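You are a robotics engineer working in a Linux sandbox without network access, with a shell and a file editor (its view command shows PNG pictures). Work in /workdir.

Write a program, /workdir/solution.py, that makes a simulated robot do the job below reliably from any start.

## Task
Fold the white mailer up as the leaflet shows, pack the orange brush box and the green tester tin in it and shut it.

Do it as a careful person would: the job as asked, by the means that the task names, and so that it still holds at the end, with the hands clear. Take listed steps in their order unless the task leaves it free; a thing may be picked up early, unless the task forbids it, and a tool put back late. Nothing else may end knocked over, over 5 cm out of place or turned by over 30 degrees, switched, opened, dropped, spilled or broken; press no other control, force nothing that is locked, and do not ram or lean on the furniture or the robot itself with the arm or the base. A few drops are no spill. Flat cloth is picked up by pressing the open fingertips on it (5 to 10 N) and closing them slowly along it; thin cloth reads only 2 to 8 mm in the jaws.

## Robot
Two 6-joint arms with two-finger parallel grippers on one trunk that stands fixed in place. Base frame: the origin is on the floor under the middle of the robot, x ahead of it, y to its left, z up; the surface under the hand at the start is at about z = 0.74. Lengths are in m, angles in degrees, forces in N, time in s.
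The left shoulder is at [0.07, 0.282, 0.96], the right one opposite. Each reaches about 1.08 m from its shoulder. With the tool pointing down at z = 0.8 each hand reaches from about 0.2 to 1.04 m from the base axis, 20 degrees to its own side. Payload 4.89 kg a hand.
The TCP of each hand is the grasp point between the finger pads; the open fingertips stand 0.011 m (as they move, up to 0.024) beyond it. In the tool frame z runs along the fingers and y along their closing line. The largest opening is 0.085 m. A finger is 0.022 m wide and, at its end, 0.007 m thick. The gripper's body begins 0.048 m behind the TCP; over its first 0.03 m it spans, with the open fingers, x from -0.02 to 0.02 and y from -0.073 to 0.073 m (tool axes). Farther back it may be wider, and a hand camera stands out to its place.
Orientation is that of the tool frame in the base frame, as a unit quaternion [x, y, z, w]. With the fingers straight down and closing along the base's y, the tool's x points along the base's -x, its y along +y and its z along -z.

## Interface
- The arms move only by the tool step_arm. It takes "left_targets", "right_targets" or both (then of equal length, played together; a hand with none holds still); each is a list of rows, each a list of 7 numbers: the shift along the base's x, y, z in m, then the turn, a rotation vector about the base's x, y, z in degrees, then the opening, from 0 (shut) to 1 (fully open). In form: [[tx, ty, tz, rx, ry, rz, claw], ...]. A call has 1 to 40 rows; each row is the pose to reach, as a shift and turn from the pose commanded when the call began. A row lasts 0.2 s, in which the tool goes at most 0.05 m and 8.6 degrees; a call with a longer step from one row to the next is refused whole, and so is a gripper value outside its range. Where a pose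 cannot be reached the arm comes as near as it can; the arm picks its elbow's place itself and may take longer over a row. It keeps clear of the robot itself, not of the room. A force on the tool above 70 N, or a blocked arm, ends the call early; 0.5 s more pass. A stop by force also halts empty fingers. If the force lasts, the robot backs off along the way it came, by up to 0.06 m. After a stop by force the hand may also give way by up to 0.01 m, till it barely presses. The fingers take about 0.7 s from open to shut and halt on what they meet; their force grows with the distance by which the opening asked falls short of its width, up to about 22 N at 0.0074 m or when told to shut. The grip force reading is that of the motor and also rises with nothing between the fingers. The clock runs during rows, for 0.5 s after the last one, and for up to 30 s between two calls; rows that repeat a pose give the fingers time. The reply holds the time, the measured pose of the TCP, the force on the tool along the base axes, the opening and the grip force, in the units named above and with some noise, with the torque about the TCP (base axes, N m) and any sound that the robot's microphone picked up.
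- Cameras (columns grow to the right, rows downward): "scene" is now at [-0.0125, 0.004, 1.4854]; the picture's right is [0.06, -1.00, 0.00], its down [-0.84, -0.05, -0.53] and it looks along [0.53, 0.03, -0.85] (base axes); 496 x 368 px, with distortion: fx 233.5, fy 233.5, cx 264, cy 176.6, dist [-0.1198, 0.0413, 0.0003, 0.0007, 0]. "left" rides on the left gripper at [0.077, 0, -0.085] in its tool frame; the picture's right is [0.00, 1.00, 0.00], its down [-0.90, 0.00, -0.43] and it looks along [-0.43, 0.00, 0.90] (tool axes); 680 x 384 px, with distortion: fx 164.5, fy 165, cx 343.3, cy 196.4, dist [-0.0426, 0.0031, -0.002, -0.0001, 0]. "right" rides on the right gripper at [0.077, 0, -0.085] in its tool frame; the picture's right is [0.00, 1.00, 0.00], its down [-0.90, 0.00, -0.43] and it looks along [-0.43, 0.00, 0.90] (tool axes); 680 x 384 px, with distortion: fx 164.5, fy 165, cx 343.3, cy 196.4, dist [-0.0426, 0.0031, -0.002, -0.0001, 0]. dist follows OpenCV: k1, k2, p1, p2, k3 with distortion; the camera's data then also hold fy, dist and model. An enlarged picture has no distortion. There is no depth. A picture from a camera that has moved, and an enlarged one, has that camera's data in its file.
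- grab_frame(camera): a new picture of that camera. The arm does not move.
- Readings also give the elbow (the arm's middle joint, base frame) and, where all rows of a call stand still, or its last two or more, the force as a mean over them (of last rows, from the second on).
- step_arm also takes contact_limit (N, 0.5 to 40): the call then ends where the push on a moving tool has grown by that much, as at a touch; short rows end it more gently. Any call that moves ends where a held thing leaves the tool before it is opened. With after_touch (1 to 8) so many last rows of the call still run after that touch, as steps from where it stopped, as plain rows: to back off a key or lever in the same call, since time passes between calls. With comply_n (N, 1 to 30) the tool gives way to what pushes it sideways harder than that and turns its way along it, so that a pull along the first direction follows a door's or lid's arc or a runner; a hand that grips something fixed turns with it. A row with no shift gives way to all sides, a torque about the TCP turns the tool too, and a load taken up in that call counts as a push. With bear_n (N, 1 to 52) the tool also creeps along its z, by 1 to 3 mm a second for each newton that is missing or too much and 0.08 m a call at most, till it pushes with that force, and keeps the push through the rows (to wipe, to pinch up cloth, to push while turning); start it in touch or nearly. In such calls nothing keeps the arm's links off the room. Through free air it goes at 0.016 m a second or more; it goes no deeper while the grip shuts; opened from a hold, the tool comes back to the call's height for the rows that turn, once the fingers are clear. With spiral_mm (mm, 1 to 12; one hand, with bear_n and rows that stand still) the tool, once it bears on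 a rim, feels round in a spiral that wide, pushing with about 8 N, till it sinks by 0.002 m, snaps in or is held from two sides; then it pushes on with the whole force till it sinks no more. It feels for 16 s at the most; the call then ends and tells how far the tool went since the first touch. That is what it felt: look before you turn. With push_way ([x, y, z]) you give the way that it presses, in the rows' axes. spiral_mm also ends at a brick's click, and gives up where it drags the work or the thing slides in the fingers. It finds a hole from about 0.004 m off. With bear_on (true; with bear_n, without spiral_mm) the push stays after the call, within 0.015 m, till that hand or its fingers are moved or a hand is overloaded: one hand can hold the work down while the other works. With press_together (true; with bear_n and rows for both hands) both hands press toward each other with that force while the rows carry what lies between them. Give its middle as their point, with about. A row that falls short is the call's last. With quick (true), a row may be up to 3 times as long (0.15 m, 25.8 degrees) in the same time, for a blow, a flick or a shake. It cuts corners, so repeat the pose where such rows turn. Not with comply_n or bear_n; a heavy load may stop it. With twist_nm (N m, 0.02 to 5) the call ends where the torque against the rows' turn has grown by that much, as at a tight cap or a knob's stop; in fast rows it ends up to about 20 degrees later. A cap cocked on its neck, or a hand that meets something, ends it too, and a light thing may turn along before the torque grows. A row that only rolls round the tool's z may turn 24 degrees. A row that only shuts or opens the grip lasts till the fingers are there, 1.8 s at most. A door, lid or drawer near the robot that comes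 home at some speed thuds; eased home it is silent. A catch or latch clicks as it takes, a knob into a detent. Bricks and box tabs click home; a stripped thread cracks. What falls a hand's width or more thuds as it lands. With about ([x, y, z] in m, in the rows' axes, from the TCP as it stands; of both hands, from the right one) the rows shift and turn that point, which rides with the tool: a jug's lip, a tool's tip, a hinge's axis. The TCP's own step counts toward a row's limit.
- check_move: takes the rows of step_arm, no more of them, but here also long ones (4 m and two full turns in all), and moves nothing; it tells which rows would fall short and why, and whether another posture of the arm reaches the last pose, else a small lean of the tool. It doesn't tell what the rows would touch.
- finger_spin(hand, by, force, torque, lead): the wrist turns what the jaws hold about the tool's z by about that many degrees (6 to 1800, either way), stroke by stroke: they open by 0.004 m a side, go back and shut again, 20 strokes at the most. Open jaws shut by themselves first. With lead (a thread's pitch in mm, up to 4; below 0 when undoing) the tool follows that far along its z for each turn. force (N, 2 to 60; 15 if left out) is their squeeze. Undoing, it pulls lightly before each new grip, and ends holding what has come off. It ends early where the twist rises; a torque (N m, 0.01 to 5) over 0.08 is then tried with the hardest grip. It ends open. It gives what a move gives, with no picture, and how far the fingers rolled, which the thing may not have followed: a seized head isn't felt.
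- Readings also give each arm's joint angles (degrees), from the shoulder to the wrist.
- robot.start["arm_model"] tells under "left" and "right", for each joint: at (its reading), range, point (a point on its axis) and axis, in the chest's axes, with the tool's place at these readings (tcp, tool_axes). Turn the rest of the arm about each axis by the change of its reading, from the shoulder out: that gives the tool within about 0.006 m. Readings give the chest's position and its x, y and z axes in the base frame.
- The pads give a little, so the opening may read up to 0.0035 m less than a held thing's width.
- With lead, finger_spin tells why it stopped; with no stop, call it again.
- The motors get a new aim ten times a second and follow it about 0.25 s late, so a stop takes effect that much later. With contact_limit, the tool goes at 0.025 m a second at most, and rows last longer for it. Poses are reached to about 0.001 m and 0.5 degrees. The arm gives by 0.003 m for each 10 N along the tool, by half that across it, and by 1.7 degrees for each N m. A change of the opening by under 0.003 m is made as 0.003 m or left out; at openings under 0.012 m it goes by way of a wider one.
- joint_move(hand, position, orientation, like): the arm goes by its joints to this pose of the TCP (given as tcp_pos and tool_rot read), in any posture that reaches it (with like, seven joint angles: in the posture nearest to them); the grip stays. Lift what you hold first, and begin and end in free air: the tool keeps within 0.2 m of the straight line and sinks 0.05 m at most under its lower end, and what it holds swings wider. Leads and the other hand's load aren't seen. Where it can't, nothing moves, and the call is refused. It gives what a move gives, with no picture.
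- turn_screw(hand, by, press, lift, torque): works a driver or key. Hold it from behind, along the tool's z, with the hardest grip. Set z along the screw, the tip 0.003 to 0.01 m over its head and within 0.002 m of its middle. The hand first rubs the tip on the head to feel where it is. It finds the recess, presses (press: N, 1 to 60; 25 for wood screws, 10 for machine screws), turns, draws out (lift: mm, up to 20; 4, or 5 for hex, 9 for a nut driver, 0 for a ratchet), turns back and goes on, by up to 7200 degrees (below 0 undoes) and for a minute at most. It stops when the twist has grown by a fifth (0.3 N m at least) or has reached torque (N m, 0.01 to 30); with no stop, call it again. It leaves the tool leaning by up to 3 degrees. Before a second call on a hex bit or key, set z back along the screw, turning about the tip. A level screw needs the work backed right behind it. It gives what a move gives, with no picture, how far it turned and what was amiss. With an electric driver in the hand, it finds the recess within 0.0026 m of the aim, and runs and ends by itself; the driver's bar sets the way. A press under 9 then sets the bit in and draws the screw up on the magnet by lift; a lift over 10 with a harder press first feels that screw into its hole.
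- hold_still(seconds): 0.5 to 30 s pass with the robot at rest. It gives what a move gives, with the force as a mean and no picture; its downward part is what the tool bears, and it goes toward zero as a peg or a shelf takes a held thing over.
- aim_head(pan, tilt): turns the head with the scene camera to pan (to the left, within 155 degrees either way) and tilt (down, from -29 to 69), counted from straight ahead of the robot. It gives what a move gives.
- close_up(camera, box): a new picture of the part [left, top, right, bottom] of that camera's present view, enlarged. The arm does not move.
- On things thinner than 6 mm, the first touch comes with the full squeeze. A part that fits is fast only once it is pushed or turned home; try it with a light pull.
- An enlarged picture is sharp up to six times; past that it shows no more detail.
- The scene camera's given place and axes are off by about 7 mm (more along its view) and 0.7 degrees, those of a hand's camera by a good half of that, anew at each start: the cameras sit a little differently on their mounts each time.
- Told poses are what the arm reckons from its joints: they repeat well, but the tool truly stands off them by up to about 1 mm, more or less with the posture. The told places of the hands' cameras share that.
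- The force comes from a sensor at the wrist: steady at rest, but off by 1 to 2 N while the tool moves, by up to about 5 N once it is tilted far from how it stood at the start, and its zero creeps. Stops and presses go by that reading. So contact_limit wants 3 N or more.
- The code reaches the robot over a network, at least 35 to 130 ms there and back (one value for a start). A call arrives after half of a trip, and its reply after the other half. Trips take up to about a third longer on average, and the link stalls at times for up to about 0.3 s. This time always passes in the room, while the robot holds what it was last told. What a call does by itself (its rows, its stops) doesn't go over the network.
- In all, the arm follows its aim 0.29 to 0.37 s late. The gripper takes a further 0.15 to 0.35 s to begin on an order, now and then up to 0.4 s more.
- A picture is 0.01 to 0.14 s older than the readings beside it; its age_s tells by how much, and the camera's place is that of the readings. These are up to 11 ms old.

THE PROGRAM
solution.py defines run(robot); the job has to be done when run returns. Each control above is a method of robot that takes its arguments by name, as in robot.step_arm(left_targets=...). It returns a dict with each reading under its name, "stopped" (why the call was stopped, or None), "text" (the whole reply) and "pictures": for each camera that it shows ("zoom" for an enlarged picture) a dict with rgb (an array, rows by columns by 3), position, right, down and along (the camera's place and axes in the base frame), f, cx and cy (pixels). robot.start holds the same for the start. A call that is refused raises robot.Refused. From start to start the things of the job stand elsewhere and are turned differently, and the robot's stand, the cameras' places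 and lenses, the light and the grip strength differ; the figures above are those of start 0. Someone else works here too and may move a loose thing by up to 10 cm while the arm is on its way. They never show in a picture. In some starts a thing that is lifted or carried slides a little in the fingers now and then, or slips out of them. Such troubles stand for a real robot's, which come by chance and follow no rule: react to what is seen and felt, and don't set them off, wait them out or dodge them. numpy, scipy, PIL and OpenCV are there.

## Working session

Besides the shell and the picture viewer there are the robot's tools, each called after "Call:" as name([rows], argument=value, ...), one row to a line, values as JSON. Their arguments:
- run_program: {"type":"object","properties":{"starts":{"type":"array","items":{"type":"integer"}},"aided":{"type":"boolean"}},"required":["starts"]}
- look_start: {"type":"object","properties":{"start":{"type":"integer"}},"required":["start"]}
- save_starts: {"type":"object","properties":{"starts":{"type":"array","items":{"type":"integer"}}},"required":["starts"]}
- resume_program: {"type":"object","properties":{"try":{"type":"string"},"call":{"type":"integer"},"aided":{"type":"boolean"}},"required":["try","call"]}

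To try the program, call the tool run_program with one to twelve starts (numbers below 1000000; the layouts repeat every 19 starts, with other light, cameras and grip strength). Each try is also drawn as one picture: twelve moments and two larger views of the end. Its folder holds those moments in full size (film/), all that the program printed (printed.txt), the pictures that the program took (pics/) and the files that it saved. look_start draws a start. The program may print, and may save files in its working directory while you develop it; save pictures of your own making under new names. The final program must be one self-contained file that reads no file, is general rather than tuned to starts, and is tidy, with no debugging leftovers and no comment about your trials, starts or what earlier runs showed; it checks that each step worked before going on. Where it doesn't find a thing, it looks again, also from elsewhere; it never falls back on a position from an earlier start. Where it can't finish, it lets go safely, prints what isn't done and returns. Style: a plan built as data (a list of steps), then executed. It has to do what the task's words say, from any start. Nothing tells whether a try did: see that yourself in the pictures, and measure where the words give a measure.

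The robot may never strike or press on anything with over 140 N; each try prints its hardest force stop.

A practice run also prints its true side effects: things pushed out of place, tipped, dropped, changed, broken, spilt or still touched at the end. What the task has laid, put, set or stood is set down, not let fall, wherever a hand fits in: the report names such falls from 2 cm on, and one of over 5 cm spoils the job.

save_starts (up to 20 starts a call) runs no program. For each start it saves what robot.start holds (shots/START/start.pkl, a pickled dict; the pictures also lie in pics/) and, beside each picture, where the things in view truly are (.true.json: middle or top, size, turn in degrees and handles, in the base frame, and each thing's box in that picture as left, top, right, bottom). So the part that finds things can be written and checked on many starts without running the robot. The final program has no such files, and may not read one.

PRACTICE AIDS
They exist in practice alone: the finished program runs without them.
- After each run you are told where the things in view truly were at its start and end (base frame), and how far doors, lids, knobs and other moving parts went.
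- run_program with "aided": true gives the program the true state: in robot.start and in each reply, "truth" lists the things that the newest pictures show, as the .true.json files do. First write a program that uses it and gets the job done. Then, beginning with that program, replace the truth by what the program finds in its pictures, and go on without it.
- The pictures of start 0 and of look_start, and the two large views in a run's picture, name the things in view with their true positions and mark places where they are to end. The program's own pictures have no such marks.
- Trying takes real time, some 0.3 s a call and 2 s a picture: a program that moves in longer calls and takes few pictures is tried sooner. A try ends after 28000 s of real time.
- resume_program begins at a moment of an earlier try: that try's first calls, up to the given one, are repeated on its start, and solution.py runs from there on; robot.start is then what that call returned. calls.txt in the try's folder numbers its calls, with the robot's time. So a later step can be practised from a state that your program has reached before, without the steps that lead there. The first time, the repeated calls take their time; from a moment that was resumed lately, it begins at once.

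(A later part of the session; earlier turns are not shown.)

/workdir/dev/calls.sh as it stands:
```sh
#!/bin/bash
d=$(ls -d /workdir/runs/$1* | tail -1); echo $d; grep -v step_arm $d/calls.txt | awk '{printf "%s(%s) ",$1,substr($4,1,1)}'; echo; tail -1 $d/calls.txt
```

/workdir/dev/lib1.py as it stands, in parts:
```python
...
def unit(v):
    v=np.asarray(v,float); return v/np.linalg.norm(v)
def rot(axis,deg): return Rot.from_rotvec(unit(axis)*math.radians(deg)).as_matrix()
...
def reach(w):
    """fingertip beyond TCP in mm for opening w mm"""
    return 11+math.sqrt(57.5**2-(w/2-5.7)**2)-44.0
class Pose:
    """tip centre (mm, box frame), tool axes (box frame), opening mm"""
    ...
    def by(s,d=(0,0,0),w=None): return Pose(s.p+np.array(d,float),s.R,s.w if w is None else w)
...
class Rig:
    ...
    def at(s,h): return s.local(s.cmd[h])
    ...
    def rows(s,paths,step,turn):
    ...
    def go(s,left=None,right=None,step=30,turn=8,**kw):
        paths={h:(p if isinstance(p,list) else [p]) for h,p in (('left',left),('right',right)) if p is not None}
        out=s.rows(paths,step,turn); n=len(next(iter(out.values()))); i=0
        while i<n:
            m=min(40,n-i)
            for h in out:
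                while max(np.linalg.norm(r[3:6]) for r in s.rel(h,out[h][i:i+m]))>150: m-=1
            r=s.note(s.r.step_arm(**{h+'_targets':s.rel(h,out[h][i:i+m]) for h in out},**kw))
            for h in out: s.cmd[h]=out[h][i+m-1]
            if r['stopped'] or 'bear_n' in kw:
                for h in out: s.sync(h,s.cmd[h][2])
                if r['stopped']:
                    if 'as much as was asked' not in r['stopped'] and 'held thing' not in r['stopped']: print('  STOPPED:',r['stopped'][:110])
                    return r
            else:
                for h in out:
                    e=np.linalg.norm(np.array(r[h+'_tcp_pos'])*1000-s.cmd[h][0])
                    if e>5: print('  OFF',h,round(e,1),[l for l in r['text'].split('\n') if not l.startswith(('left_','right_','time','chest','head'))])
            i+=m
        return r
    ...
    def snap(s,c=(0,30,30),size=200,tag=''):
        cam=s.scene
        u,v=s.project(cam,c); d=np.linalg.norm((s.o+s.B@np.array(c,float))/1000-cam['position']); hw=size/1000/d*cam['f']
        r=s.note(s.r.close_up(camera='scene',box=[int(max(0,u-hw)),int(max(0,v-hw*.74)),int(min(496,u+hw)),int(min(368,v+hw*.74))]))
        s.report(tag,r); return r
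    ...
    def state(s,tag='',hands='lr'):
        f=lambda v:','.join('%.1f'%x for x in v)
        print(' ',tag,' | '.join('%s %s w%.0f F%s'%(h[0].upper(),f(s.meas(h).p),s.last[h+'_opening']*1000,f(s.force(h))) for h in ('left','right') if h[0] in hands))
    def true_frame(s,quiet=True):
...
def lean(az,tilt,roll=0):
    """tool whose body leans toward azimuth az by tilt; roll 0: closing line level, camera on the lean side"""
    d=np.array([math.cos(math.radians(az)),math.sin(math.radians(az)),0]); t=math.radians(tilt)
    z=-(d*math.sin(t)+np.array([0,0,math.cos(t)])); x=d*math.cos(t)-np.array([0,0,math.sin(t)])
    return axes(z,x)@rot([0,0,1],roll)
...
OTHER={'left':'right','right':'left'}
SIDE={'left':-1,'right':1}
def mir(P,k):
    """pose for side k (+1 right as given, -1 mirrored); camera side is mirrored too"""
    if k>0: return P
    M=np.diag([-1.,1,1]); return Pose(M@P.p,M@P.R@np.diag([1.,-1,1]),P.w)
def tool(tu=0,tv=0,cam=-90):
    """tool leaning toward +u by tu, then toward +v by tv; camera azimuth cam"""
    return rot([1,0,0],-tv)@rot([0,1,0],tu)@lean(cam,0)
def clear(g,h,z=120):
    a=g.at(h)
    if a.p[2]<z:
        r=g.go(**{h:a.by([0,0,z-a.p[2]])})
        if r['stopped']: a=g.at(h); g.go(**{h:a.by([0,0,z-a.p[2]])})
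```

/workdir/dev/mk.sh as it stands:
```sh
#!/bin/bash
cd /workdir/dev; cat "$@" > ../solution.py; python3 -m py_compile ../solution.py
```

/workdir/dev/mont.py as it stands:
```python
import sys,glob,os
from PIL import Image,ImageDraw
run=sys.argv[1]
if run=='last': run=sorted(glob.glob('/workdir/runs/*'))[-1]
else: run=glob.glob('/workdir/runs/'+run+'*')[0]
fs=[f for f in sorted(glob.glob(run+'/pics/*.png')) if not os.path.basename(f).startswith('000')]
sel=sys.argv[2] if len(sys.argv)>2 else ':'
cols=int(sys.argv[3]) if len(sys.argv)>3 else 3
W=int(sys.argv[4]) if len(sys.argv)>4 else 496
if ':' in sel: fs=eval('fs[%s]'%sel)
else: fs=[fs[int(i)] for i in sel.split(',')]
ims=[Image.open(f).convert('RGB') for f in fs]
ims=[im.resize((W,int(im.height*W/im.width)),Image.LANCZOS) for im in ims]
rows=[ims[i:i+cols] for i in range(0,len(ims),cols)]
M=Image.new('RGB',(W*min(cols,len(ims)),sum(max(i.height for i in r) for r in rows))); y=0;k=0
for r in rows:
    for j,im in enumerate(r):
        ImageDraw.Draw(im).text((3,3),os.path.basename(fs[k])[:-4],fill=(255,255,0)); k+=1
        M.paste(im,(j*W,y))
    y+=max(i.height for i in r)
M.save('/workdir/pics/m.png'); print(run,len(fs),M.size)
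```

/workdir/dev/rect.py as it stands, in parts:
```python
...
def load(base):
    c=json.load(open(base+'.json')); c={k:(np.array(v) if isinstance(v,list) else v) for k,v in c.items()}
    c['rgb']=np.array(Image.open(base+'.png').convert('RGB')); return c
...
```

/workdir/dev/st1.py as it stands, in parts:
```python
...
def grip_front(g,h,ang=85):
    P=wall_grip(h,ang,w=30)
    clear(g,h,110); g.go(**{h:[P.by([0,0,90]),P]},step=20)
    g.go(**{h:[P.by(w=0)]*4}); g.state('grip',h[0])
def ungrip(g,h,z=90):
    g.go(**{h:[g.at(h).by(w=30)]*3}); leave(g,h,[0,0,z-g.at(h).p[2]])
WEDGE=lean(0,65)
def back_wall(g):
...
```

```bash
cd /workdir/dev; grep STOPPED ../runs/019*/printed.txt; ./calls.sh 019; python3 - <<'E'
from PIL import Image
import glob
fs=sorted(glob.glob('/workdir/runs/019*/film/*.png')); print([f[-12:] for f in fs])
z=sorted(glob.glob('/workdir/runs/019*/pics/*zoom.png'))[2]
ims=[Image.open(z).convert('RGB')]+[Image.open(f).convert('RGB') for f in fs[4:6]]
print([i.size for i in ims])
ims=[i.resize((int(i.width*400/i.height),400)) for i in ims]
M=Image.new('RGB',(sum(i.width for i in ims),400)); x=0
for i in ims: M.paste(i,(x,0)); x+=i.width
M.save('/workdir/pics/m.png')
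E
```

```text
  STOPPED: stopped in row 15 (right hand): the force on the tool passed its limit at 70 N (the readings are from after th
/workdir/runs/019_start1
13(h) 14(c) 19(c) 26(c) 30(c) 34(c) 36(c) 38(c) 42(c) 48(c) 50(c) 52(c) 53(h) 58(c) 
58 140.8 s close_up
['lm/00_0s.png', 'm/01_15s.png', 'm/02_26s.png', 'm/03_32s.png', 'm/04_53s.png', 'm/05_64s.png', 'm/06_77s.png', 'm/07_89s.png', '/08_101s.png', '/09_107s.png', '/10_133s.png', '/11_141s.png']
[(496, 369), (640, 400), (640, 400)]
```

View /workdir/pics/m.png

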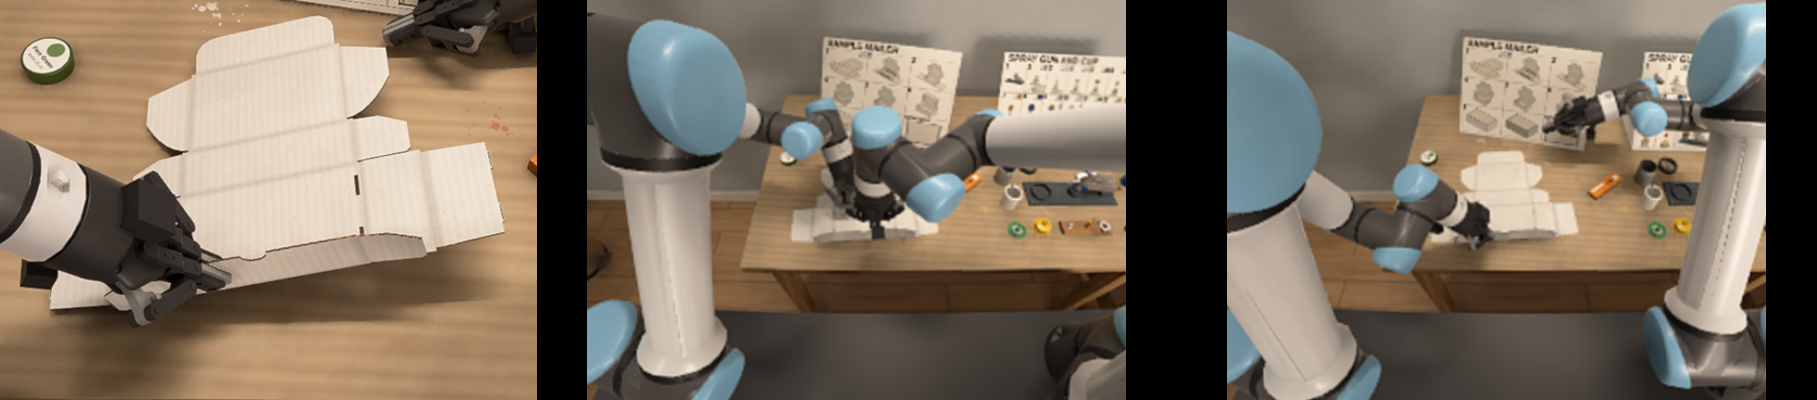

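```bash
cd /workdir/dev; python3 - <<'E'
import pickle,numpy as np
np.set_printoptions(precision=3,suppress=True,linewidth=200)
s=pickle.load(open('../shots/1/start.pkl','rb'))
for h in ('left','right'):
    m=s['arm_model'][h]
    print(h,type(m), m.keys() if isinstance(m,dict) else '')
    for k,v in m.items():
        if isinstance(v,list) and isinstance(v[0],dict):
            for j in v: print('  ',j)
        else: print(' ',k,v)
print([k for k in s])
import glob
for i in range(19):
    s=pickle.load(open('../shots/%d/start.pkl'%i,'rb')); print(i,s['chest position'],np.round(s['left_tcp_pos'],2),np.round(s['right_tcp_pos'],2),s['head pan, tilt'],s['left_joint angles'][-1],s['right_joint angles'][-1])
E
```

```text
left <class 'dict'> dict_keys(['at', 'range', 'point', 'axis', 'slides', 'tcp', 'tool_axes'])
  at [-10.52, 18.5, 0.0, 80.38, 98.86, 90.0, -10.51]
  range [[-170.0, 170.0], [-95.0, 112.0], [0.0, 0.0], [2.0, 164.0], [-66.0, 273.0], [-170.0, 170.0], [-175.0, 175.0]]
  point [[0.06, 0.42, 0.0], [0.0852, 0.2843, 0.0], [0.0852, 0.2843, 0.0], [0.1939, 0.4377, 0.403], [0.5747, 0.5084, 0.3426], [0.5978, 0.3836, 0.3426], [0.6961, 0.4018, 0.2425]]
  axis [[0.0, 0.0, -1.0], [-0.1825, 0.9832, 0.0], [0.0, 0.0, 0.0], [-0.1825, 0.9832, 0.0], [0.1825, -0.9832, 0.0], [0.9832, 0.1825, -0.0002], [0.0002, 0.0, 1.0]]
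  slides [False, False, False, False, False, False, False]
  tcp [0.6961, 0.4018, 0.1005]
  tool_axes [[-1.0, -0.0002, 0.0002], [-0.0002, 1.0, 0.0], [-0.0002, 0.0, -1.0]]
right <class 'dict'> dict_keys(['at', 'range', 'point', 'axis', 'slides', 'tcp', 'tool_axes'])
  at [3.42, 20.54, 0.0, 83.67, 104.19, 89.99, 3.4]
  range [[-170.0, 170.0], [-95.0, 112.0], [0.0, 0.0], [2.0, 164.0], [-66.0, 273.0], [-170.0, 170.0], [-175.0, 175.0]]
  point [[0.06, -0.42, 0.0], [0.0518, -0.2822, 0.0], [0.0518, -0.2822, 0.0], [0.2084, -0.4041, 0.398], [0.5878, -0.3815, 0.3017], [0.5802, -0.2547, 0.3017], [0.68, -0.2487, 0.2017]]
  axis [[0.0, 0.0, 1.0], [-0.0596, 0.9982, 0.0], [0.0, 0.0, 0.0], [-0.0596, 0.9982, 0.0], [0.0596, -0.9982, 0.0], [-0.9982, -0.0596, 0.0003], [-0.0004, 0.0002, -1.0]]
  slides [False, False, False, False, False, False, False]
  tcp [0.6799, -0.2487, 0.0596]
  tool_axes [[-1.0, -0.0003, 0.0004], [-0.0003, 1.0, 0.0002], [-0.0004, 0.0002, -1.0]]
['stopped', 'text', 'time', 'left_tcp_pos', 'left_tool_rot', 'left_force', 'left_moment', 'left_opening', 'left_grasp_force', 'left_joint angles', 'left_elbow', 'right_tcp_pos', 'right_tool_rot', 'right_force', 'right_moment', 'right_opening', 'right_grasp_force', 'right_joint angles', 'right_elbow', 'chest position', 'chest axes', 'head pan, tilt', 'pictures', 'arm_model']
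0 [0.0002, -0.0, 0.9601] [0.65 0.33 1.01] [ 0.57 -0.18  1.03] [3.2, 57.7] -4.0 11.6
1 [-0.0001, 0.0002, 0.96] [0.7  0.4  1.06] [ 0.68 -0.25  1.02] [0.5, 54.5] -10.5 3.4
2 [-0.0001, 0.0, 0.96] [0.55 0.38 1.07] [ 0.57 -0.18  1.04] [9.5, 57.9] -11.4 11.2
3 [-0.0001, -0.0001, 0.9598] [0.52 0.22 1.03] [ 0.56 -0.24  1.06] [-8.7, 62.7] 7.9 5.2
4 [0.0, 0.0001, 0.9599] [0.52 0.21 1.07] [ 0.5  -0.26  1.06] [3.7, 53.7] 9.6 3.7
5 [-0.0001, -0.0001, 0.9598] [0.53 0.37 1.  ] [ 0.53 -0.17  1.01] [9.1, 58.1] -10.1 13.5
6 [0.0, -0.0, 0.9601] [0.63 0.27 1.02] [ 0.52 -0.22  1.05] [-3.2, 59.7] 1.3 8.5
7 [0.0002, -0.0001, 0.9599] [0.69 0.25 1.02] [ 0.64 -0.28  1.05] [-14.6, 61.8] 2.8 1.0
8 [-0.0001, -0.0, 0.9598] [0.55 0.25 0.99] [ 0.6  -0.27  1.07] [-3.9, 53.9] 3.6 1.7
9 [0.0, -0.0001, 0.9599] [0.6  0.19 1.07] [ 0.63 -0.31  1.05] [0.6, 53.1] 9.6 -2.2
10 [-0.0001, -0.0001, 0.9601] [0.63 0.2  1.02] [ 0.65 -0.4   1.07] [-8.9, 56.9] 8.9 -10.9
11 [-0.0001, 0.0, 0.9599] [0.52 0.2  1.07] [ 0.66 -0.23  1.04] [-8.4, 55.7] 10.6 5.5
12 [-0.0002, -0.0001, 0.9602] [0.58 0.37 0.99] [ 0.55 -0.12  1.06] [2.6, 55.4] -9.0 18.4
13 [-0.0, -0.0, 0.96] [0.6  0.18 1.05] [ 0.53 -0.18  1.05] [-1.7, 54.6] 10.7 12.3
14 [-0.0001, 0.0, 0.9601] [0.61 0.34 1.07] [ 0.54 -0.16  1.05] [-4.2, 48.4] -6.2 14.6
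15 [-0.0, -0.0, 0.96] [0.56 0.35 0.98] [ 0.68 -0.13  0.97] [4.2, 62.0] -7.2 13.9
16 [-0.0, -0.0001, 0.9598] [0.65 0.05 0.98] [ 0.49 -0.52  1.07] [-13.4, 56.8] 20.8 -30.3
17 [0.0001, 0.0001, 0.9601] [0.67 0.17 0.98] [ 0.68 -0.32  0.98] [-10.8, 52.8] 11.0 -3.6
18 [-0.0001, 0.0, 0.96] [0.61 0.14 1.04] [ 0.55 -0.36  0.99] [-7.7, 57.1] 14.2 -8.8
```

```bash
cd /workdir/dev; cat > arm.py <<'E'
import pickle,numpy as np,math
from scipy.spatial.transform import Rotation as Rot
exec(open('/workdir/dev/lib1.py').read())
S=pickle.load(open('/workdir/shots/1/start.pkl','rb'))
IDX=[0,1,3,4,5,6]
class Arm:
    def __init__(s,h):
        m=S['arm_model'][h]; s.h=h
        s.q0=np.array(m['at'])[IDX]; s.pt=np.array(m['point'])[IDX]*1000+[0,0,960]; s.ax=np.array(m['axis'])[IDX]
        s.tcp=np.array(m['tcp'])*1000+[0,0,960]; s.R=Rot.from_matrix(np.array(m['tool_axes']).T).as_matrix(); s.q=s.q0.copy(); s.rng=np.array(m['range'])[IDX]
    def fk(s,q):
        R=np.eye(3); t=np.zeros(3); pts=[];axs=[]
        for i in range(6):
            p=R@s.pt[i]+t; a=R@unit(s.ax[i]); pts.append(p); axs.append(a)
            Q=rot(a,q[i]-s.q0[i]); R=Q@R; t=Q@(t-p)+p
        return R@s.tcp+t,R@s.R,np.array(pts),np.array(axs)
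    def ik(s,p,R):
        p0,R0,_,_=s.fk(s.q); rv=Rot.from_matrix(R@R0.T).as_rotvec(); n=int(max(np.linalg.norm(rv)/0.15,np.linalg.norm(p-p0)/50))+1
        for j in range(1,n+1):
            pt=p0+(p-p0)*j/n; Rt=Rot.from_rotvec(rv*j/n).as_matrix()@R0
            for it in range(12):
                pc,Rc,pts,axs=s.fk(s.q)
                e=np.r_[(pt-pc)/300,Rot.from_matrix(Rt@Rc.T).as_rotvec()]
                if np.abs(e).max()<1e-4: break
                J=np.vstack([np.cross(axs,pc-pts).T/300,axs.T])
                s.q=s.q+np.degrees(np.linalg.solve(J.T@J+1e-4*np.eye(6),J.T@e))
        return s.q
    def caps(s):
        p,R,pts,axs=s.fk(s.q); z=R[:,2]; wc=p-z*242; w1=pts[4]; d=unit(wc-w1)
        return {'w3':(wc-z*20,wc+z*90,42),'w2':(w1-d*20,wc,42),'w1':(pts[3]+unit(pts[3]-w1)*20,w1,42),'fore':(pts[2],pts[3],42),'upper':(pts[1],pts[2]+(pts[1]-pts[0]),58)}
def show(h,P,o=(425,33,740),yaw=-86,tag=''):
    A=Arm(h); B=rot([0,0,1],yaw); R=B@P.R; p=np.array(o)+B@P.p-R[:,2]*reach(P.w)
    q=A.ik(p,R); c=A.caps()
    low=min(((min(a[2],b[2])-r-740,k,(a if a[2]<b[2] else b)[:2]) for k,(a,b,r) in c.items() if k!='w3'),key=lambda t:t[0])
    allp=np.array([x for k in ('w3','w2','w1') for x in c[k][:2]])
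    print(tag,h,'q',np.round(q),'low %.0f %s'%low[:2],np.round(low[2]),'x %.0f..%.0f'%(allp[:,0].min()-42,allp[:,0].max()+42), 'LIMIT' if ((q<A.rng[:,0])|(q>A.rng[:,1])).any() else '')
if __name__=='__main__':
    for az in (0,-10,-20,-30):
        for t in (50,58,65):
            show('right',Pose([130,235,12],lean(az,t)),tag='%d %d'%(az,t))
    show('right',Pose([150,172,8.5],tool(50,0,-90)))
    for az in (0,-15,-30):
      show('right',Pose([210,0,8.5],lean(az,50)),tag='side %d'%az)
      show('left',Pose([-210,0,8.5],lean(180-az,50)),tag='side %d'%az)
E
python3 arm.py
```

```text
0 50 right q [  0.  46. 100. 142.  40. -96.] low 141 w2 [ 683. -284.] x 521..726 
0 58 right q [  -2.   48.  100.  139.   32. -101.] low 111 w2 [ 684. -306.] x 524..727 
0 65 right q [  -3.   50.  100.  135.   26. -107.] low 83 w2 [ 685. -321.] x 528..729 
-10 50 right q [  0.  46. 106. 159.  40. -80.] low 126 w2 [ 528. -284.] x 486..696 
-10 58 right q [ -2.  49. 107. 162.  32. -82.] low 97 w2 [ 526. -301.] x 484..695 
-10 65 right q [ -3.  52. 107. 164.  25. -84.] low 71 w2 [ 524. -313.] x 482..694 
-20 50 right q [  1.  47. 111. 176.  43. -65.] low 102 w2 [ 499. -278.] x 457..673 
-20 58 right q [ -1.  51. 111. 184.  35. -63.] low 66 w2 [ 495. -295.] x 453..669 
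-20 65 right q [ -3.  56. 110. 192.  28. -61.] low 30 w2 [ 494. -307.] x 452..666 
-30 50 right q [  2.  48. 114. 191.  48. -50.] low 82 w2 [ 475. -268.] x 433..651 
-30 58 right q [  0.  53. 114. 202.  41. -47.] low 42 w2 [ 472. -284.] x 430..645 
-30 65 right q [ -1.  58. 112. 212.  35. -43.] low 2 w2 [ 473. -295.] x 431..640 
 right q [ -2.  41. 112. 145.  40. -10.] low 138 w2 [ 621. -308.] x 460..664 
side 0 right q [ -14.   27.  140.  148.   43. -117.] low 138 w2 [ 454. -380.] x 285..497 
side 0 left q [ -28.   23.  149.  146.   46. -125.] low 138 w2 [396. 446.] x 206..443 
side -15 right q [-16.  32. 149. 175.  40. -97.] low 138 w2 [ 401. -377.] x 223..456 
side -15 left q [ -31.   29.  159.  173.   42. -109.] low 138 w2 [344. 435.] x 143..408 
side -30 right q [-15.  43. 155. 211.  41. -73.] low 111 w2 [ 237. -329.] x 176..422 
side -30 left q [-32.  50. 166. 218.  40. -88.] low 134 w2 [195. 347.] x 91..377 LIMIT
```

```bash
cd /workdir/dev; python3 - <<'E'
s=open('lib1.py').read()
s=s.replace("        out=s.rows(paths,step,turn); n=len(next(iter(out.values()))); i=0\n","""        out=s.rows(paths,step,turn); n=len(next(iter(out.values()))); i=0
        for h in out:
            for p,R,w in out[h]:
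                pts=np.array([[x,y,z] for x in (57,99) for y in (-22,22) for z in (-105,-65)]+[[x,y,-65] for x in (-20,20) for y in (-70,70)])
                assert (p+pts@R.T)[:,2].min()>745,'table'
""")
open('lib1.py','w').write(s)
E
sed -i 's/WEDGE=lean(0,65)/WEDGE=lean(0,65,180)/' st1.py
cat > e.py <<'E'
def run(robot):
    g=Rig(robot); g.true_frame()
    back_wall(g)
E
./mk.sh lib1.py st1.py e.py
```

```text
(no output)
```

Call:
resume_program(try="019_start1", call=19, aided=true)

```text
start 1: the program ran to its end; ended at 141 s after 40 calls; force stops 0; side effects: none; picture: runs/020_start1/film.png
truly, at the start (base frame, m): white mailer middle [0.422, 0.033, 0.741], turned -86.0 degrees; orange brush box middle [0.543, -0.263, 0.748], turned -52.0 degrees; white mailer inside top [0.426, 0.033, 0.742], turned -86.0 degrees; green tester tin middle [0.65, 0.277, 0.748], turned -140.0 degrees; grey outer cup middle [0.575, -0.385, 0.772], turned -90.0 degrees; mailer leaflet middle [0.825, -0.032, 0.873], turned -102.0 degrees; light switch rocker middle [0.986, 0.5, 1.193], turned to 7.0 degrees (shut -7.0, open 7.0); white cup liner middle [0.485, -0.38, 0.769], turned -90.0 degrees; white mailer right lid wing middle [0.59, -0.054, 0.741], turned to 0.0 degrees (shut 90.0, open 0.0); black cup collar middle [0.625, -0.48, 0.748], turned 90.0 degrees; white mailer right back ear middle [0.508, -0.069, 0.741], turned to 0.0 degrees (shut 90.0, open 0.0); white mailer right inner wall middle [0.433, -0.138, 0.741], turned to 0.0 degrees (shut 90.0, open 0.0); white mailer right wall top middle [0.431, -0.109, 0.741], turned to 0.0 degrees (shut 90.0, open 0.0); white mailer tuck flap middle [0.658, 0.048, 0.741], turned to -0.0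 degrees (shut 90.0, open 0.0); spray gun leaflet middle [0.794, -0.59, 0.873], turned -90.0 degrees; white mailer right outer wall middle [0.429, -0.08, 0.741], turned to -0.0 degrees (shut 90.0, open 0.0)
truly, at the end (base frame, m): white mailer middle [0.424, 0.034, 0.741], turned -86.0 degrees; orange brush box middle [0.543, -0.263, 0.748], turned -52.0 degrees; white mailer inside top [0.428, 0.034, 0.742], turned -86.0 degrees; green tester tin middle [0.65, 0.277, 0.748], turned -140.0 degrees; white mailer left inner wall middle [0.411, 0.205, 0.741], turned to 0.5 degrees (shut 90.0, open 0.0); white mailer left wall top middle [0.413, 0.176, 0.741], turned to -0.5 degrees (shut 90.0, open 0.0); white mailer left lid wing middle [0.482, 0.136, 0.848], turned to 0.9 degrees (shut 90.0, open 0.0); white mailer left outer wall middle [0.415, 0.147, 0.741], turned to 0.0 degrees (shut 90.0, open 0.0); white mailer left front ear middle [0.359, 0.136, 0.766], turned to -4.9 degrees (shut 90.0, open 0.0); white mailer left back ear middle [0.473, 0.145, 0.766], turned to -1.3 degrees (shut 90.0, open 0.0); white mailer right lid wing middle [0.492, -0.058, 0.849], turned to 13.8 degrees (shut 90.0, open 0.0); white mailer right back ear middle [0.488, -0.068, 0.766], turned to -1.3 degrees (shut 90.0, open 0.0); white mailer lid middle [0.489, 0.039, 0.847], turned to 1.4 degrees (shut 90.0, open 0.0); white mailer front wall middle [0.368, 0.03, 0.768], turned to 85.7 degrees (shut 90.0, open 0.0); white mailer back wall middle [0.48, 0.038, 0.768], turned to 82.6 degrees (shut 90.0, open 0.0); white mailer tuck flap middle [0.497, 0.039, 0.922], turned to 1.4 degrees (shut 90.0, open 0.0)
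truly, parts that move: light switch rocker turns from -7 (shut) to 7 (open) degrees: 7 at the start, 7 to 7 on the way, 7 at the end; white mailer right lid wing turns from 90 (shut) to 0 (open) degrees: 0 at the start, 0 to 18.1 on the way, 13.8 at the end; white mailer right back ear turns from 90 (shut) to 0 (open) degrees: 0 at the start, -1.3 to 0 on the way, -1.3 at the end; white mailer right inner wall turns from 90 (shut) to 0 (open) degrees: 0 at the start, 0 to 0 on the way, 0 at the end; white mailer right wall top turns from 90 (shut) to 0 (open) degrees: 0 at the start, 0 to 0 on the way, -0 at the end; white mailer tuck flap turns from 90 (shut) to 0 (open) degrees: -0 at the start, -0 to 1.5 on the way, 1.4 at the end; white mailer right outer wall turns from 90 (shut) to 0 (open) degrees: -0 at the start, -0 to 0.3 on the way, 0 at the end; white mailer back wall turns from 90 (shut) to 0 (open) degrees: -0 at the start, -0 to 96.1 on the way, 82.6 at the end
  grip L -34.4,-55.4,21.9 w2 F-1.6,0.3,1.1
  OFF right 6.1 ["right joints allow a turn about the tool's z of: [80.0, -260.0]", 'the right forearm leant on something, up to 42 N', 'hardest press of base, trunk or arm so far: 42 N']
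[under] BOX -6,-0,45 yaw -86 tilt 14; front 81; Lfront ear -5; Rwing 2; Louter 2; Rfront ear -5
[let go] BOX -0,-3,16 yaw -86 tilt 15; Rwing 2; front 86; Lfront ear -5; Rfront ear -5
[pressed] BOX -1,-0,1 yaw -86 tilt 0; front 86; Rwing 18; back 19; Lfront ear -5; lid 8; Rfront ear -5
  a R 45.4,189.2,105.0 w0 F2.3,-1.2,-3.6
[45] BOX -1,-0,1 yaw -86 tilt 0; front 86; Rwing 13; back 38; lid 10; Lfront ear -5; Rfront ear -5
  a R 45.6,33.6,169.9 w0 F1.9,-1.9,-3.0
[100] BOX -1,-0,1 yaw -86 tilt 0; front 86; back 96; tuck flap 2; Rwing 13; lid 7; Lfront ear -5; Rfront ear -5
[rest] BOX -1,-1,1 yaw -86 tilt 0; front 86; Rwing 13; back 41; Lfront ear -5; Rfront ear -5
  a R 45.1,-58.6,129.7 w0 F1.2,-1.9,-2.5
[135] BOX -0,-1,1 yaw -86 tilt 0; Rwing 14; Lfront ear -5; lid 6; Rfront ear -5; front 86
  a R 44.6,-79.1,108.4 w0 F1.0,-1.6,-2.6
[145] BOX -0,-1,1 yaw -86 tilt 0; Rwing 14; Lfront ear -5; lid 9; Rfront ear -5; front 86
  a R 44.6,-87.9,96.6 w0 F1.6,-1.9,-2.6
[150] BOX -0,-1,1 yaw -86 tilt 0; Rwing 14; Lback ear -3; Lfront ear -5; Rfront ear -5; lid 13; front 86
[rest] BOX -0,0,1 yaw -86 tilt 0; Lfront ear -5; Rwing 14; front 86; back 83
```

```bash
cd /workdir/dev; ./calls.sh 020; cat > e.py <<'E'
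def run(robot):
    s=robot.start
    print(s['right_joint angles'],s['right_elbow'],s['right_tcp_pos'],s['right_tool_rot'])
    robot.aim_head(pan=-35,tilt=50); robot.grab_frame(camera='scene'); robot.grab_frame(camera='right'); robot.grab_frame(camera='left')
E
./mk.sh lib1.py st1.py e.py; sed -n 20,27p ../runs/020*/calls.txt
```

```text
/workdir/runs/020_start1
13(h) 14(c) 19(c) 20(g) 27(c) 31(c) 35(c) 37(c) 39(c) 43(c) 49(c) 51(c) 53(c) 54(h) 59(c) 
59 141.1 s close_up
20 54.3 s grab_frame
21 57.8 s step_arm
22 59.0 s step_arm
23 62.3 s step_arm
24 64.6 s step_arm
25 67.3 s step_arm
26 72.2 s step_arm
27 72.2 s close_up
```

Call:
resume_program(try="020_start1", call=25)

```text
start 1: the program ran to its end; ended at 69 s after 4 calls; force stops 0; side effects: mailer front is still touched; picture: runs/021_start1/film.png
truly, at the start (base frame, m): white mailer middle [0.422, 0.033, 0.741], turned -86.0 degrees; orange brush box middle [0.543, -0.263, 0.748], turned -52.0 degrees; white mailer inside top [0.426, 0.033, 0.742], turned -86.0 degrees; green tester tin middle [0.65, 0.277, 0.748], turned -140.0 degrees; grey outer cup middle [0.575, -0.385, 0.772], turned -90.0 degrees; mailer leaflet middle [0.825, -0.032, 0.873], turned -102.0 degrees; light switch rocker middle [0.986, 0.5, 1.193], turned to 7.0 degrees (shut -7.0, open 7.0); white cup liner middle [0.485, -0.38, 0.769], turned -90.0 degrees; white mailer right lid wing middle [0.59, -0.054, 0.741], turned to 0.0 degrees (shut 90.0, open 0.0); black cup collar middle [0.625, -0.48, 0.748], turned 90.0 degrees; white mailer right back ear middle [0.508, -0.069, 0.741], turned to 0.0 degrees (shut 90.0, open 0.0); white mailer right inner wall middle [0.433, -0.138, 0.741], turned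 to 0.0 degrees (shut 90.0, open 0.0); white mailer right wall top middle [0.431, -0.109, 0.741], turned to 0.0 degrees (shut 90.0, open 0.0); white mailer tuck flap middle [0.658, 0.048, 0.741], turned to -0.0 degrees (shut 90.0, open 0.0); spray gun leaflet middle [0.794, -0.59, 0.873], turned -90.0 degrees; white mailer right outer wall middle [0.429, -0.08, 0.741], turned to -0.0 degrees (shut 90.0, open 0.0)
truly, at the end (base frame, m): white mailer middle [0.424, 0.039, 0.784], turned -86.0 degrees; orange brush box middle [0.543, -0.263, 0.748], turned -52.0 degrees; white mailer inside top [0.428, 0.039, 0.785], turned -86.0 degrees; green tester tin middle [0.65, 0.277, 0.748], turned -140.0 degrees; white mailer front wall middle [0.368, 0.042, 0.814], turned to 80.4 degrees (shut 90.0, open 0.0); white mailer left front ear middle [0.358, 0.145, 0.787], turned to -5.0 degrees (shut 90.0, open 0.0); white mailer left outer wall middle [0.416, 0.148, 0.758], turned to 3.0 degrees (shut 90.0, open 0.0); white mailer right lid wing middle [0.592, -0.047, 0.795], turned to -0.0 degrees (shut 90.0, open 0.0); white mailer left wall top middle [0.414, 0.177, 0.753], turned to 1.1 degrees (shut 90.0, open 0.0); white mailer left inner wall middle [0.412, 0.205, 0.749], turned to 0.9 degrees (shut 90.0, open 0.0); white mailer right front ear middle [0.374, -0.062, 0.838], turned to -5.0 degrees (shut 90.0, open 0.0); white mailer back wall middle [0.504, 0.043, 0.778], turned to 0.0 degrees (shut 90.0, open 0.0); white mailer left back ear middle [0.495, 0.146, 0.753], turned to 0.1 degrees (shut 90.0, open 0.0); white mailer right back ear middle [0.51, -0.06, 0.804], turned to 0.0 degrees (shut 90.0, open 0.0); white mailer right outer wall middle [0.432, -0.071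, 0.811], turned to 0.0 degrees (shut 90.0, open 0.0); mailer leaflet middle [0.825, -0.032, 0.873], turned -102.0 degrees
truly, parts that move: light switch rocker turns from -7 (shut) to 7 (open) degrees: 7 at the start, 7 to 7 on the way, 7 at the end; white mailer right lid wing turns from 90 (shut) to 0 (open) degrees: 0 at the start, 0 to 0 on the way, -0 at the end; white mailer right back ear turns from 90 (shut) to 0 (open) degrees: 0 at the start, 0 to 0 on the way, 0 at the end; white mailer right inner wall turns from 90 (shut) to 0 (open) degrees: 0 at the start, 0 to 0 on the way, 0 at the end; white mailer right wall top turns from 90 (shut) to 0 (open) degrees: 0 at the start, 0 to 0 on the way, -0 at the end; white mailer tuck flap turns from 90 (shut) to 0 (open) degrees: -0 at the start, -0 to -0 on the way, -0 at the end; white mailer right outer wall turns from 90 (shut) to 0 (open) degrees: -0 at the start, -0 to -0 on the way, 0 at the end; white mailer back wall turns from 90 (shut) to 0 (open) degrees: 0 at the start, 0 to 0 on the way, 0 at the end
[-2.8, 37.6, 0.0, 102.1, 124.9, 25.9, 73.7] [0.32, -0.4259, 1.2968] [0.6596, -0.0974, 0.87] [0.573, 0.618, 0.366, -0.395]
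```

```bash
cd /workdir/dev; python3 mont.py last : 2 740; python3 - <<'E'
from arm import *
A=Arm('right'); A.q=np.array([-2.8, 37.6, 102.1, 124.9, 25.9, 73.7]); print(A.fk(A.q)[0],A.fk(A.q)[2])
B=rot([0,0,1],-86)
for P in (Pose([130,235,12],lean(0,65,180)),Pose([45,225,12],lean(0,65,180))):
    R=B@P.R; p=np.array([425,33,740])+B@P.p-R[:,2]*reach(0); print(A.ik(p,R)); print(A.caps())
import json
for t in json.load(open('../shots/16/pics/000_scene.true.json'))['things']:
    if 'size' in t and 'mailer' not in t['name']: print(t['name'],t['centre'],t['size'])
E
```

```text
/workdir/runs/021_start1 3 (1480, 966)
[659.  -97.1 870. ] [[  60.  -420.   960. ]
 [  66.8 -282.1  960. ]
 [ 319.3 -425.7 1296.8]
 [ 572.6 -438.1  997.7]
 [ 578.8 -311.2  997.7]
 [ 668.6 -225.6  930. ]]
[ -3.2  50.4  99.8 135.1  26.   73.3]
{'w3': (array([ 686.6, -339.1,  873. ]), array([ 679.6, -239.6,  826.5]), 42), 'w2': (array([ 569.7, -314.6,  895.7]), array([ 685.3, -321. ,  864.5]), 42), 'w1': (array([ 580.7, -462.4,  890.5]), array([ 588.9, -315.6,  890.5]), 42), 'fore': (array([ 387.4, -431.4, 1230.8]), array([ 581.8, -442.5,  890.5]), 42), 'upper': (array([  67.8, -282.2,  960. ]), array([ 395.2, -293.6, 1230.8]), 58)}
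[  4.6  53.8  99.  154.   25.   91.3]
{'w3': (array([ 670.7, -255. ,  873. ]), array([ 663.7, -155.5,  826.5]), 42), 'w2': (array([ 549.8, -246.5,  861.9]), array([ 669.4, -236.9,  864.5]), 42), 'w1': (array([ 581.5, -391.5,  862.4]), array([ 569.8, -244.9,  862.4]), 42), 'fore': (array([ 401.3, -385.7, 1211.1]), array([ 579.9, -371.5,  862.4]), 42), 'upper': (array([  49.1, -282.4,  960. ]), array([ 390.3, -248.1, 1211.1]), 58)}
orange brush box [0.584, -0.397, 0.748] [0.115, 0.034, 0.016]
green tester tin [0.561, 0.061, 0.748] [0.054, 0.054, 0.017]
grey outer cup [0.475, -0.535, 0.772] [0.052, 0.052, 0.064]
white cup liner [0.385, -0.53, 0.769] [0.051, 0.051, 0.058]
black cup collar [0.525, -0.63, 0.748] [0.06, 0.06, 0.016]
yellow cup lid [0.305, -0.61, 0.758] [0.051, 0.051, 0.036]
green strainer [0.295, -0.535, 0.751] [0.051, 0.051, 0.022]
spray gun leaflet [0.694, -0.74, 0.873] [0.42, 0.193, 0.265]
```

View /workdir/pics/m.png

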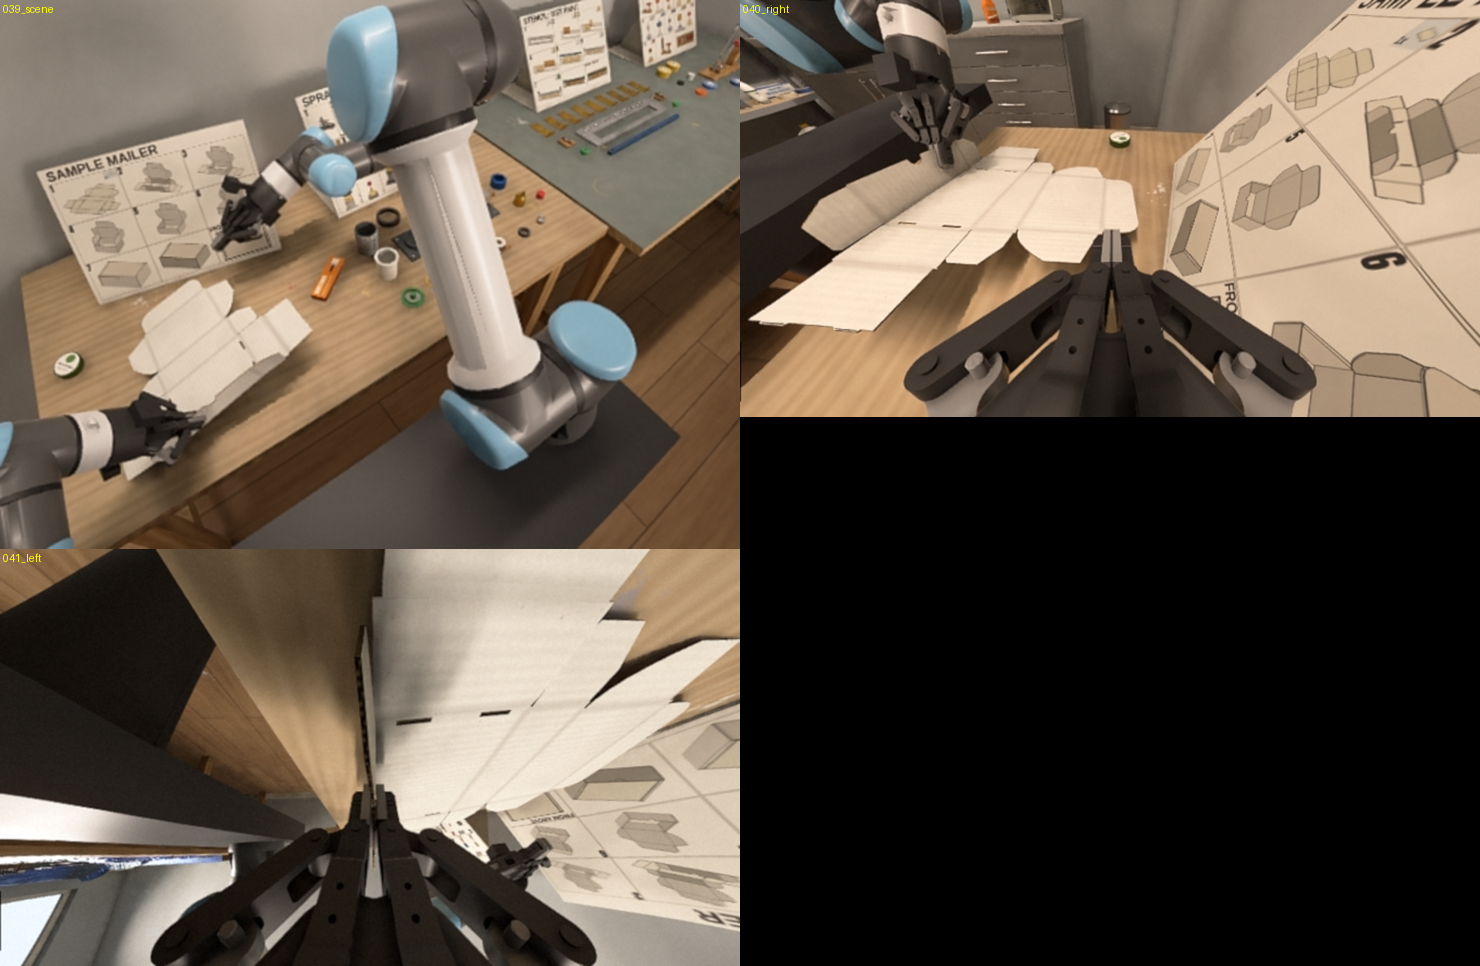

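```bash
cd /workdir/dev; cat > st2.py <<'E'
def ear_pose(th,f,r=34,z=12):
    """right-hand pose for the front (f=-1) or back (f=1) right ear"""
    t=math.radians(th); e=np.array([math.cos(t),-f*math.sin(t)]); n=np.array([math.sin(t),f*math.cos(t)])
    r=np.interp(th,[30,80],[38,r])
    p=np.array([83.4,f*54.5])+r*e+n*(0.8+11*abs(n[1])+5.7*abs(n[0]))
    return Pose([*p,z],tool(40,-8 if f>0 else 0,-90))
def ears(g,h):
    k=SIDE[h]
    for f in (-1,1):
        P=lambda th:mir(ear_pose(th,f),k)
        out=P(-20).by([k*45,0,0])
        if f<0: clear(g,h,100); g.go(**{h:[out.by([0,0,100]),out.by([0,0,10])]})
        g.go(**{h:[out.by([0,0,5]),P(-20)]},step=20)
        g.go(**{h:[P(a) for a in range(0,91,15)]},step=6); g.snap((k*60,0,30),130,'90')
        g.go(**{h:[P(a) for a in (105,120,135,147)]},step=6)
        g.r.hold_still(seconds=8); g.snap((k*60,0,30),130,'over'); g.state()
        g.go(**{h:[P(a) for a in range(135,59,-15)]+[P(60).by([k*55,0,5])]},step=10); g.snap((k*60,0,30),130,'rest')
E
cat > e.py <<'E'
def run(robot):
    g=Rig(robot); g.true_frame()
    for h in ('right','left'):
        o=OTHER[h]
        grip_front(g,o,86); ears(g,h)
        ungrip(g,o); g.go(**{o:g.at(o).by([SIDE[o]*150,0,30])}); g.snap((0,0,30),160,'free'); g.true_frame()
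E
./mk.sh lib1.py st1.py st2.py e.py
```

```text
(no output)
```

Call:
resume_program(try="020_start1", call=59, aided=true)

```text
start 1: the program ran to its end; ended at 255 s after 49 calls; force stops 0; side effects: none; picture: runs/022_start1/film.png
truly, at the start (base frame, m): white mailer middle [0.422, 0.033, 0.741], turned -86.0 degrees; orange brush box middle [0.543, -0.263, 0.748], turned -52.0 degrees; white mailer inside top [0.426, 0.033, 0.742], turned -86.0 degrees; green tester tin middle [0.65, 0.277, 0.748], turned -140.0 degrees; grey outer cup middle [0.575, -0.385, 0.772], turned -90.0 degrees; mailer leaflet middle [0.825, -0.032, 0.873], turned -102.0 degrees; light switch rocker middle [0.986, 0.5, 1.193], turned to 7.0 degrees (shut -7.0, open 7.0); white cup liner middle [0.485, -0.38, 0.769], turned -90.0 degrees; white mailer right lid wing middle [0.59, -0.054, 0.741], turned to 0.0 degrees (shut 90.0, open 0.0); black cup collar middle [0.625, -0.48, 0.748], turned 90.0 degrees; white mailer right back ear middle [0.508, -0.069, 0.741], turned to 0.0 degrees (shut 90.0, open 0.0); white mailer right inner wall middle [0.433, -0.138, 0.741], turned to 0.0 degrees (shut 90.0, open 0.0); white mailer right wall top middle [0.431, -0.109, 0.741], turned to 0.0 degrees (shut 90.0, open 0.0); white mailer tuck flap middle [0.658, 0.048, 0.741], turned to -0.0 degrees (shut 90.0, open 0.0); spray gun leaflet middle [0.794, -0.59, 0.873], turned -90.0 degrees; white mailer right outer wall middle [0.429, -0.08, 0.741], turned to -0.0 degrees (shut 90.0, open 0.0)
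truly, at the end (base frame, m): white mailer middle [0.422, 0.034, 0.741], turned -86.0 degrees; orange brush box middle [0.543, -0.263, 0.748], turned -52.0 degrees; white mailer inside top [0.426, 0.034, 0.742], turned -86.0 degrees; green tester tin middle [0.65, 0.277, 0.748], turned -140.0 degrees; white mailer left inner wall middle [0.41, 0.205, 0.741], turned to 0.5 degrees (shut 90.0, open 0.0); white mailer left wall top middle [0.412, 0.176, 0.741], turned to -0.5 degrees (shut 90.0, open 0.0); white mailer left lid wing middle [0.489, 0.137, 0.847], turned to 0.8 degrees (shut 90.0, open 0.0); white mailer left back ear middle [0.473, 0.145, 0.766], turned to -1.2 degrees (shut 90.0, open 0.0); white mailer left outer wall middle [0.414, 0.147, 0.741], turned to 0.1 degrees (shut 90.0, open 0.0); white mailer right inner wall middle [0.435, -0.137, 0.741], turned to -0.0 degrees (shut 90.0, open 0.0); white mailer right front ear middle [0.396, -0.054, 0.768], turned to 84.9 degrees (shut 90.0, open 0.0); white mailer right wall top middle [0.433, -0.108, 0.741], turned to -0.0 degrees (shut 90.0, open 0.0); white mailer left front ear middle [0.357, 0.136, 0.766], turned to -4.9 degrees (shut 90.0, open 0.0); white mailer right lid wing middle [0.498, -0.058, 0.848], turned to 14.5 degrees (shut 90.0, open 0.0); white mailer right outer wall middle [0.43, -0.079, 0.741], turned to 0.0 degrees (shut 90.0, open 0.0); white mailer right back ear middle [0.464, -0.05, 0.77], turned to 82.4 degrees (shut 90.0, open 0.0)
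truly, parts that move: light switch rocker turns from -7 (shut) to 7 (open) degrees: 7 at the start, 7 to 7 on the way, 7 at the end; white mailer right lid wing turns from 90 (shut) to 0 (open) degrees: 0 at the start, 0 to 19.8 on the way, 14.5 at the end; white mailer right back ear turns from 90 (shut) to 0 (open) degrees: 0 at the start, -1.3 to 139.4 on the way, 82.4 at the end; white mailer right inner wall turns from 90 (shut) to 0 (open) degrees: 0 at the start, 0 to 0 on the way, -0 at the end; white mailer right wall top turns from 90 (shut) to 0 (open) degrees: 0 at the start, 0 to 0 on the way, -0 at the end; white mailer tuck flap turns from 90 (shut) to 0 (open) degrees: -0 at the start, -0 to 1.5 on the way, 1.4 at the end; white mailer right outer wall turns from 90 (shut) to 0 (open) degrees: -0 at the start, -0 to 0.3 on the way, 0 at the end; white mailer front wall turns from 90 (shut) to 0 (open) degrees: 80.3 at the start, 80.3 to 99.9 on the way, 86 at the end
 ear 85; Rwing 14; back 79
[free] BOX 0,-0,1 yaw -86 tilt 0; Rback ear 82; Rfront ear 85; Rwing 14; Lfront ear -5; back 79
  grip R 34.6,-55.2,21.7 w2 F0.9,-0.7,-0.6
  OFF left 48.6 ["left hand out of reach, approached as far as the arm can: row 14 (row 14: the arm would meet the robot's body; short by 0.019 m and 0.0 degrees)", "left joints allow a turn about the tool's z of: [150.0, -190.0]", 'hardest press of base, trunk or arm so far: 46 N']
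  OFF left 74.1 ["left hand out of reach, approached as far as the arm can: row 1 (row 1: the arm would meet the robot's body; short by 0.005 m and 0.0 degrees)", "left joints allow a turn about the tool's z of: [150.0, -190.0]", 'hardest press of base, trunk or arm so far: 46 N']
  OFF left 73.4 ["left joints allow a turn about the tool's z of: [160.0, -180.0]", 'hardest press of base, trunk or arm so far: 46 N']
[90] BOX -0,-1,1 yaw -86 tilt 0; front 86; Rfront ear 85; Lfront ear -5; Rback ear 82; back 78
  OFF left 74.5 ["left joints allow a turn about the tool's z of: [170.0, -170.0]", 'hardest press of base, trunk or arm so far: 46 N']
[over] BOX -0,-1,1 yaw -86 tilt 0; front 86; Rfront ear 85; Lfront ear -5; Rback ear 82; back 78
   L -107.6,-25.8,70.9 w0 F-3.2,1.6,0.9 | R 34.6,-55.3,21.8 w2 F1.1,-0.7,-0.8
  OFF left 74.6 ["left joints allow a turn about the tool's z of: [140.0, -200.0]", 'hardest press of base, trunk or arm so far: 46 N']
[rest] BOX -0,-1,1 yaw -86 tilt 0; front 86; Rfront ear 85; Rback ear 82; back 78; Lfront ear -5; Rwing 14
  OFF left 73.8 ["left joints allow a turn about the tool's z of: [160.0, -180.0]", 'hardest press of base, trunk or arm so far: 46 N']
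  OFF left 74.7 ["left joints allow a turn about the tool's z of: [160.0, -180.0]", 'hardest press of base, trunk or arm so far: 46 N']
[90] BOX -0,-1,1 yaw -86 tilt 0; front 86; Rfront ear 85; Rback ear 82; Lfront ear -5; back 78
  OFF left 74.1 ["left joints allow a turn about the tool's z of: [170.0, -170.0]", 'hardest press of base, trunk or arm so far: 46 N']
[over] BOX -0,-1,1 yaw -86 tilt 0; front 86; Rfront ear 85; Rback ear 82; Lfront ear -5; back 78
   L -107.5,24.4,70.5 w0 F-2.3,1.2,0.7 | R 34.6,-55.3,21.7 w2 F1.4,-1.0,-0.6
  OFF left 74.5 ["left joints allow a turn about the tool's z of: [150.0, -200.0]", 'hardest press of base, trunk or arm so far: 46 N']
[rest] BOX -0,-1,1 yaw -86 tilt 0; front 86; Rfront ear 85; Rback ear 82; back 78
[free] BOX -0,-1,1 yaw -86 tilt 0; Rfront ear 85; Lfront ear -5; Rwing 14; Rback ear 82
```

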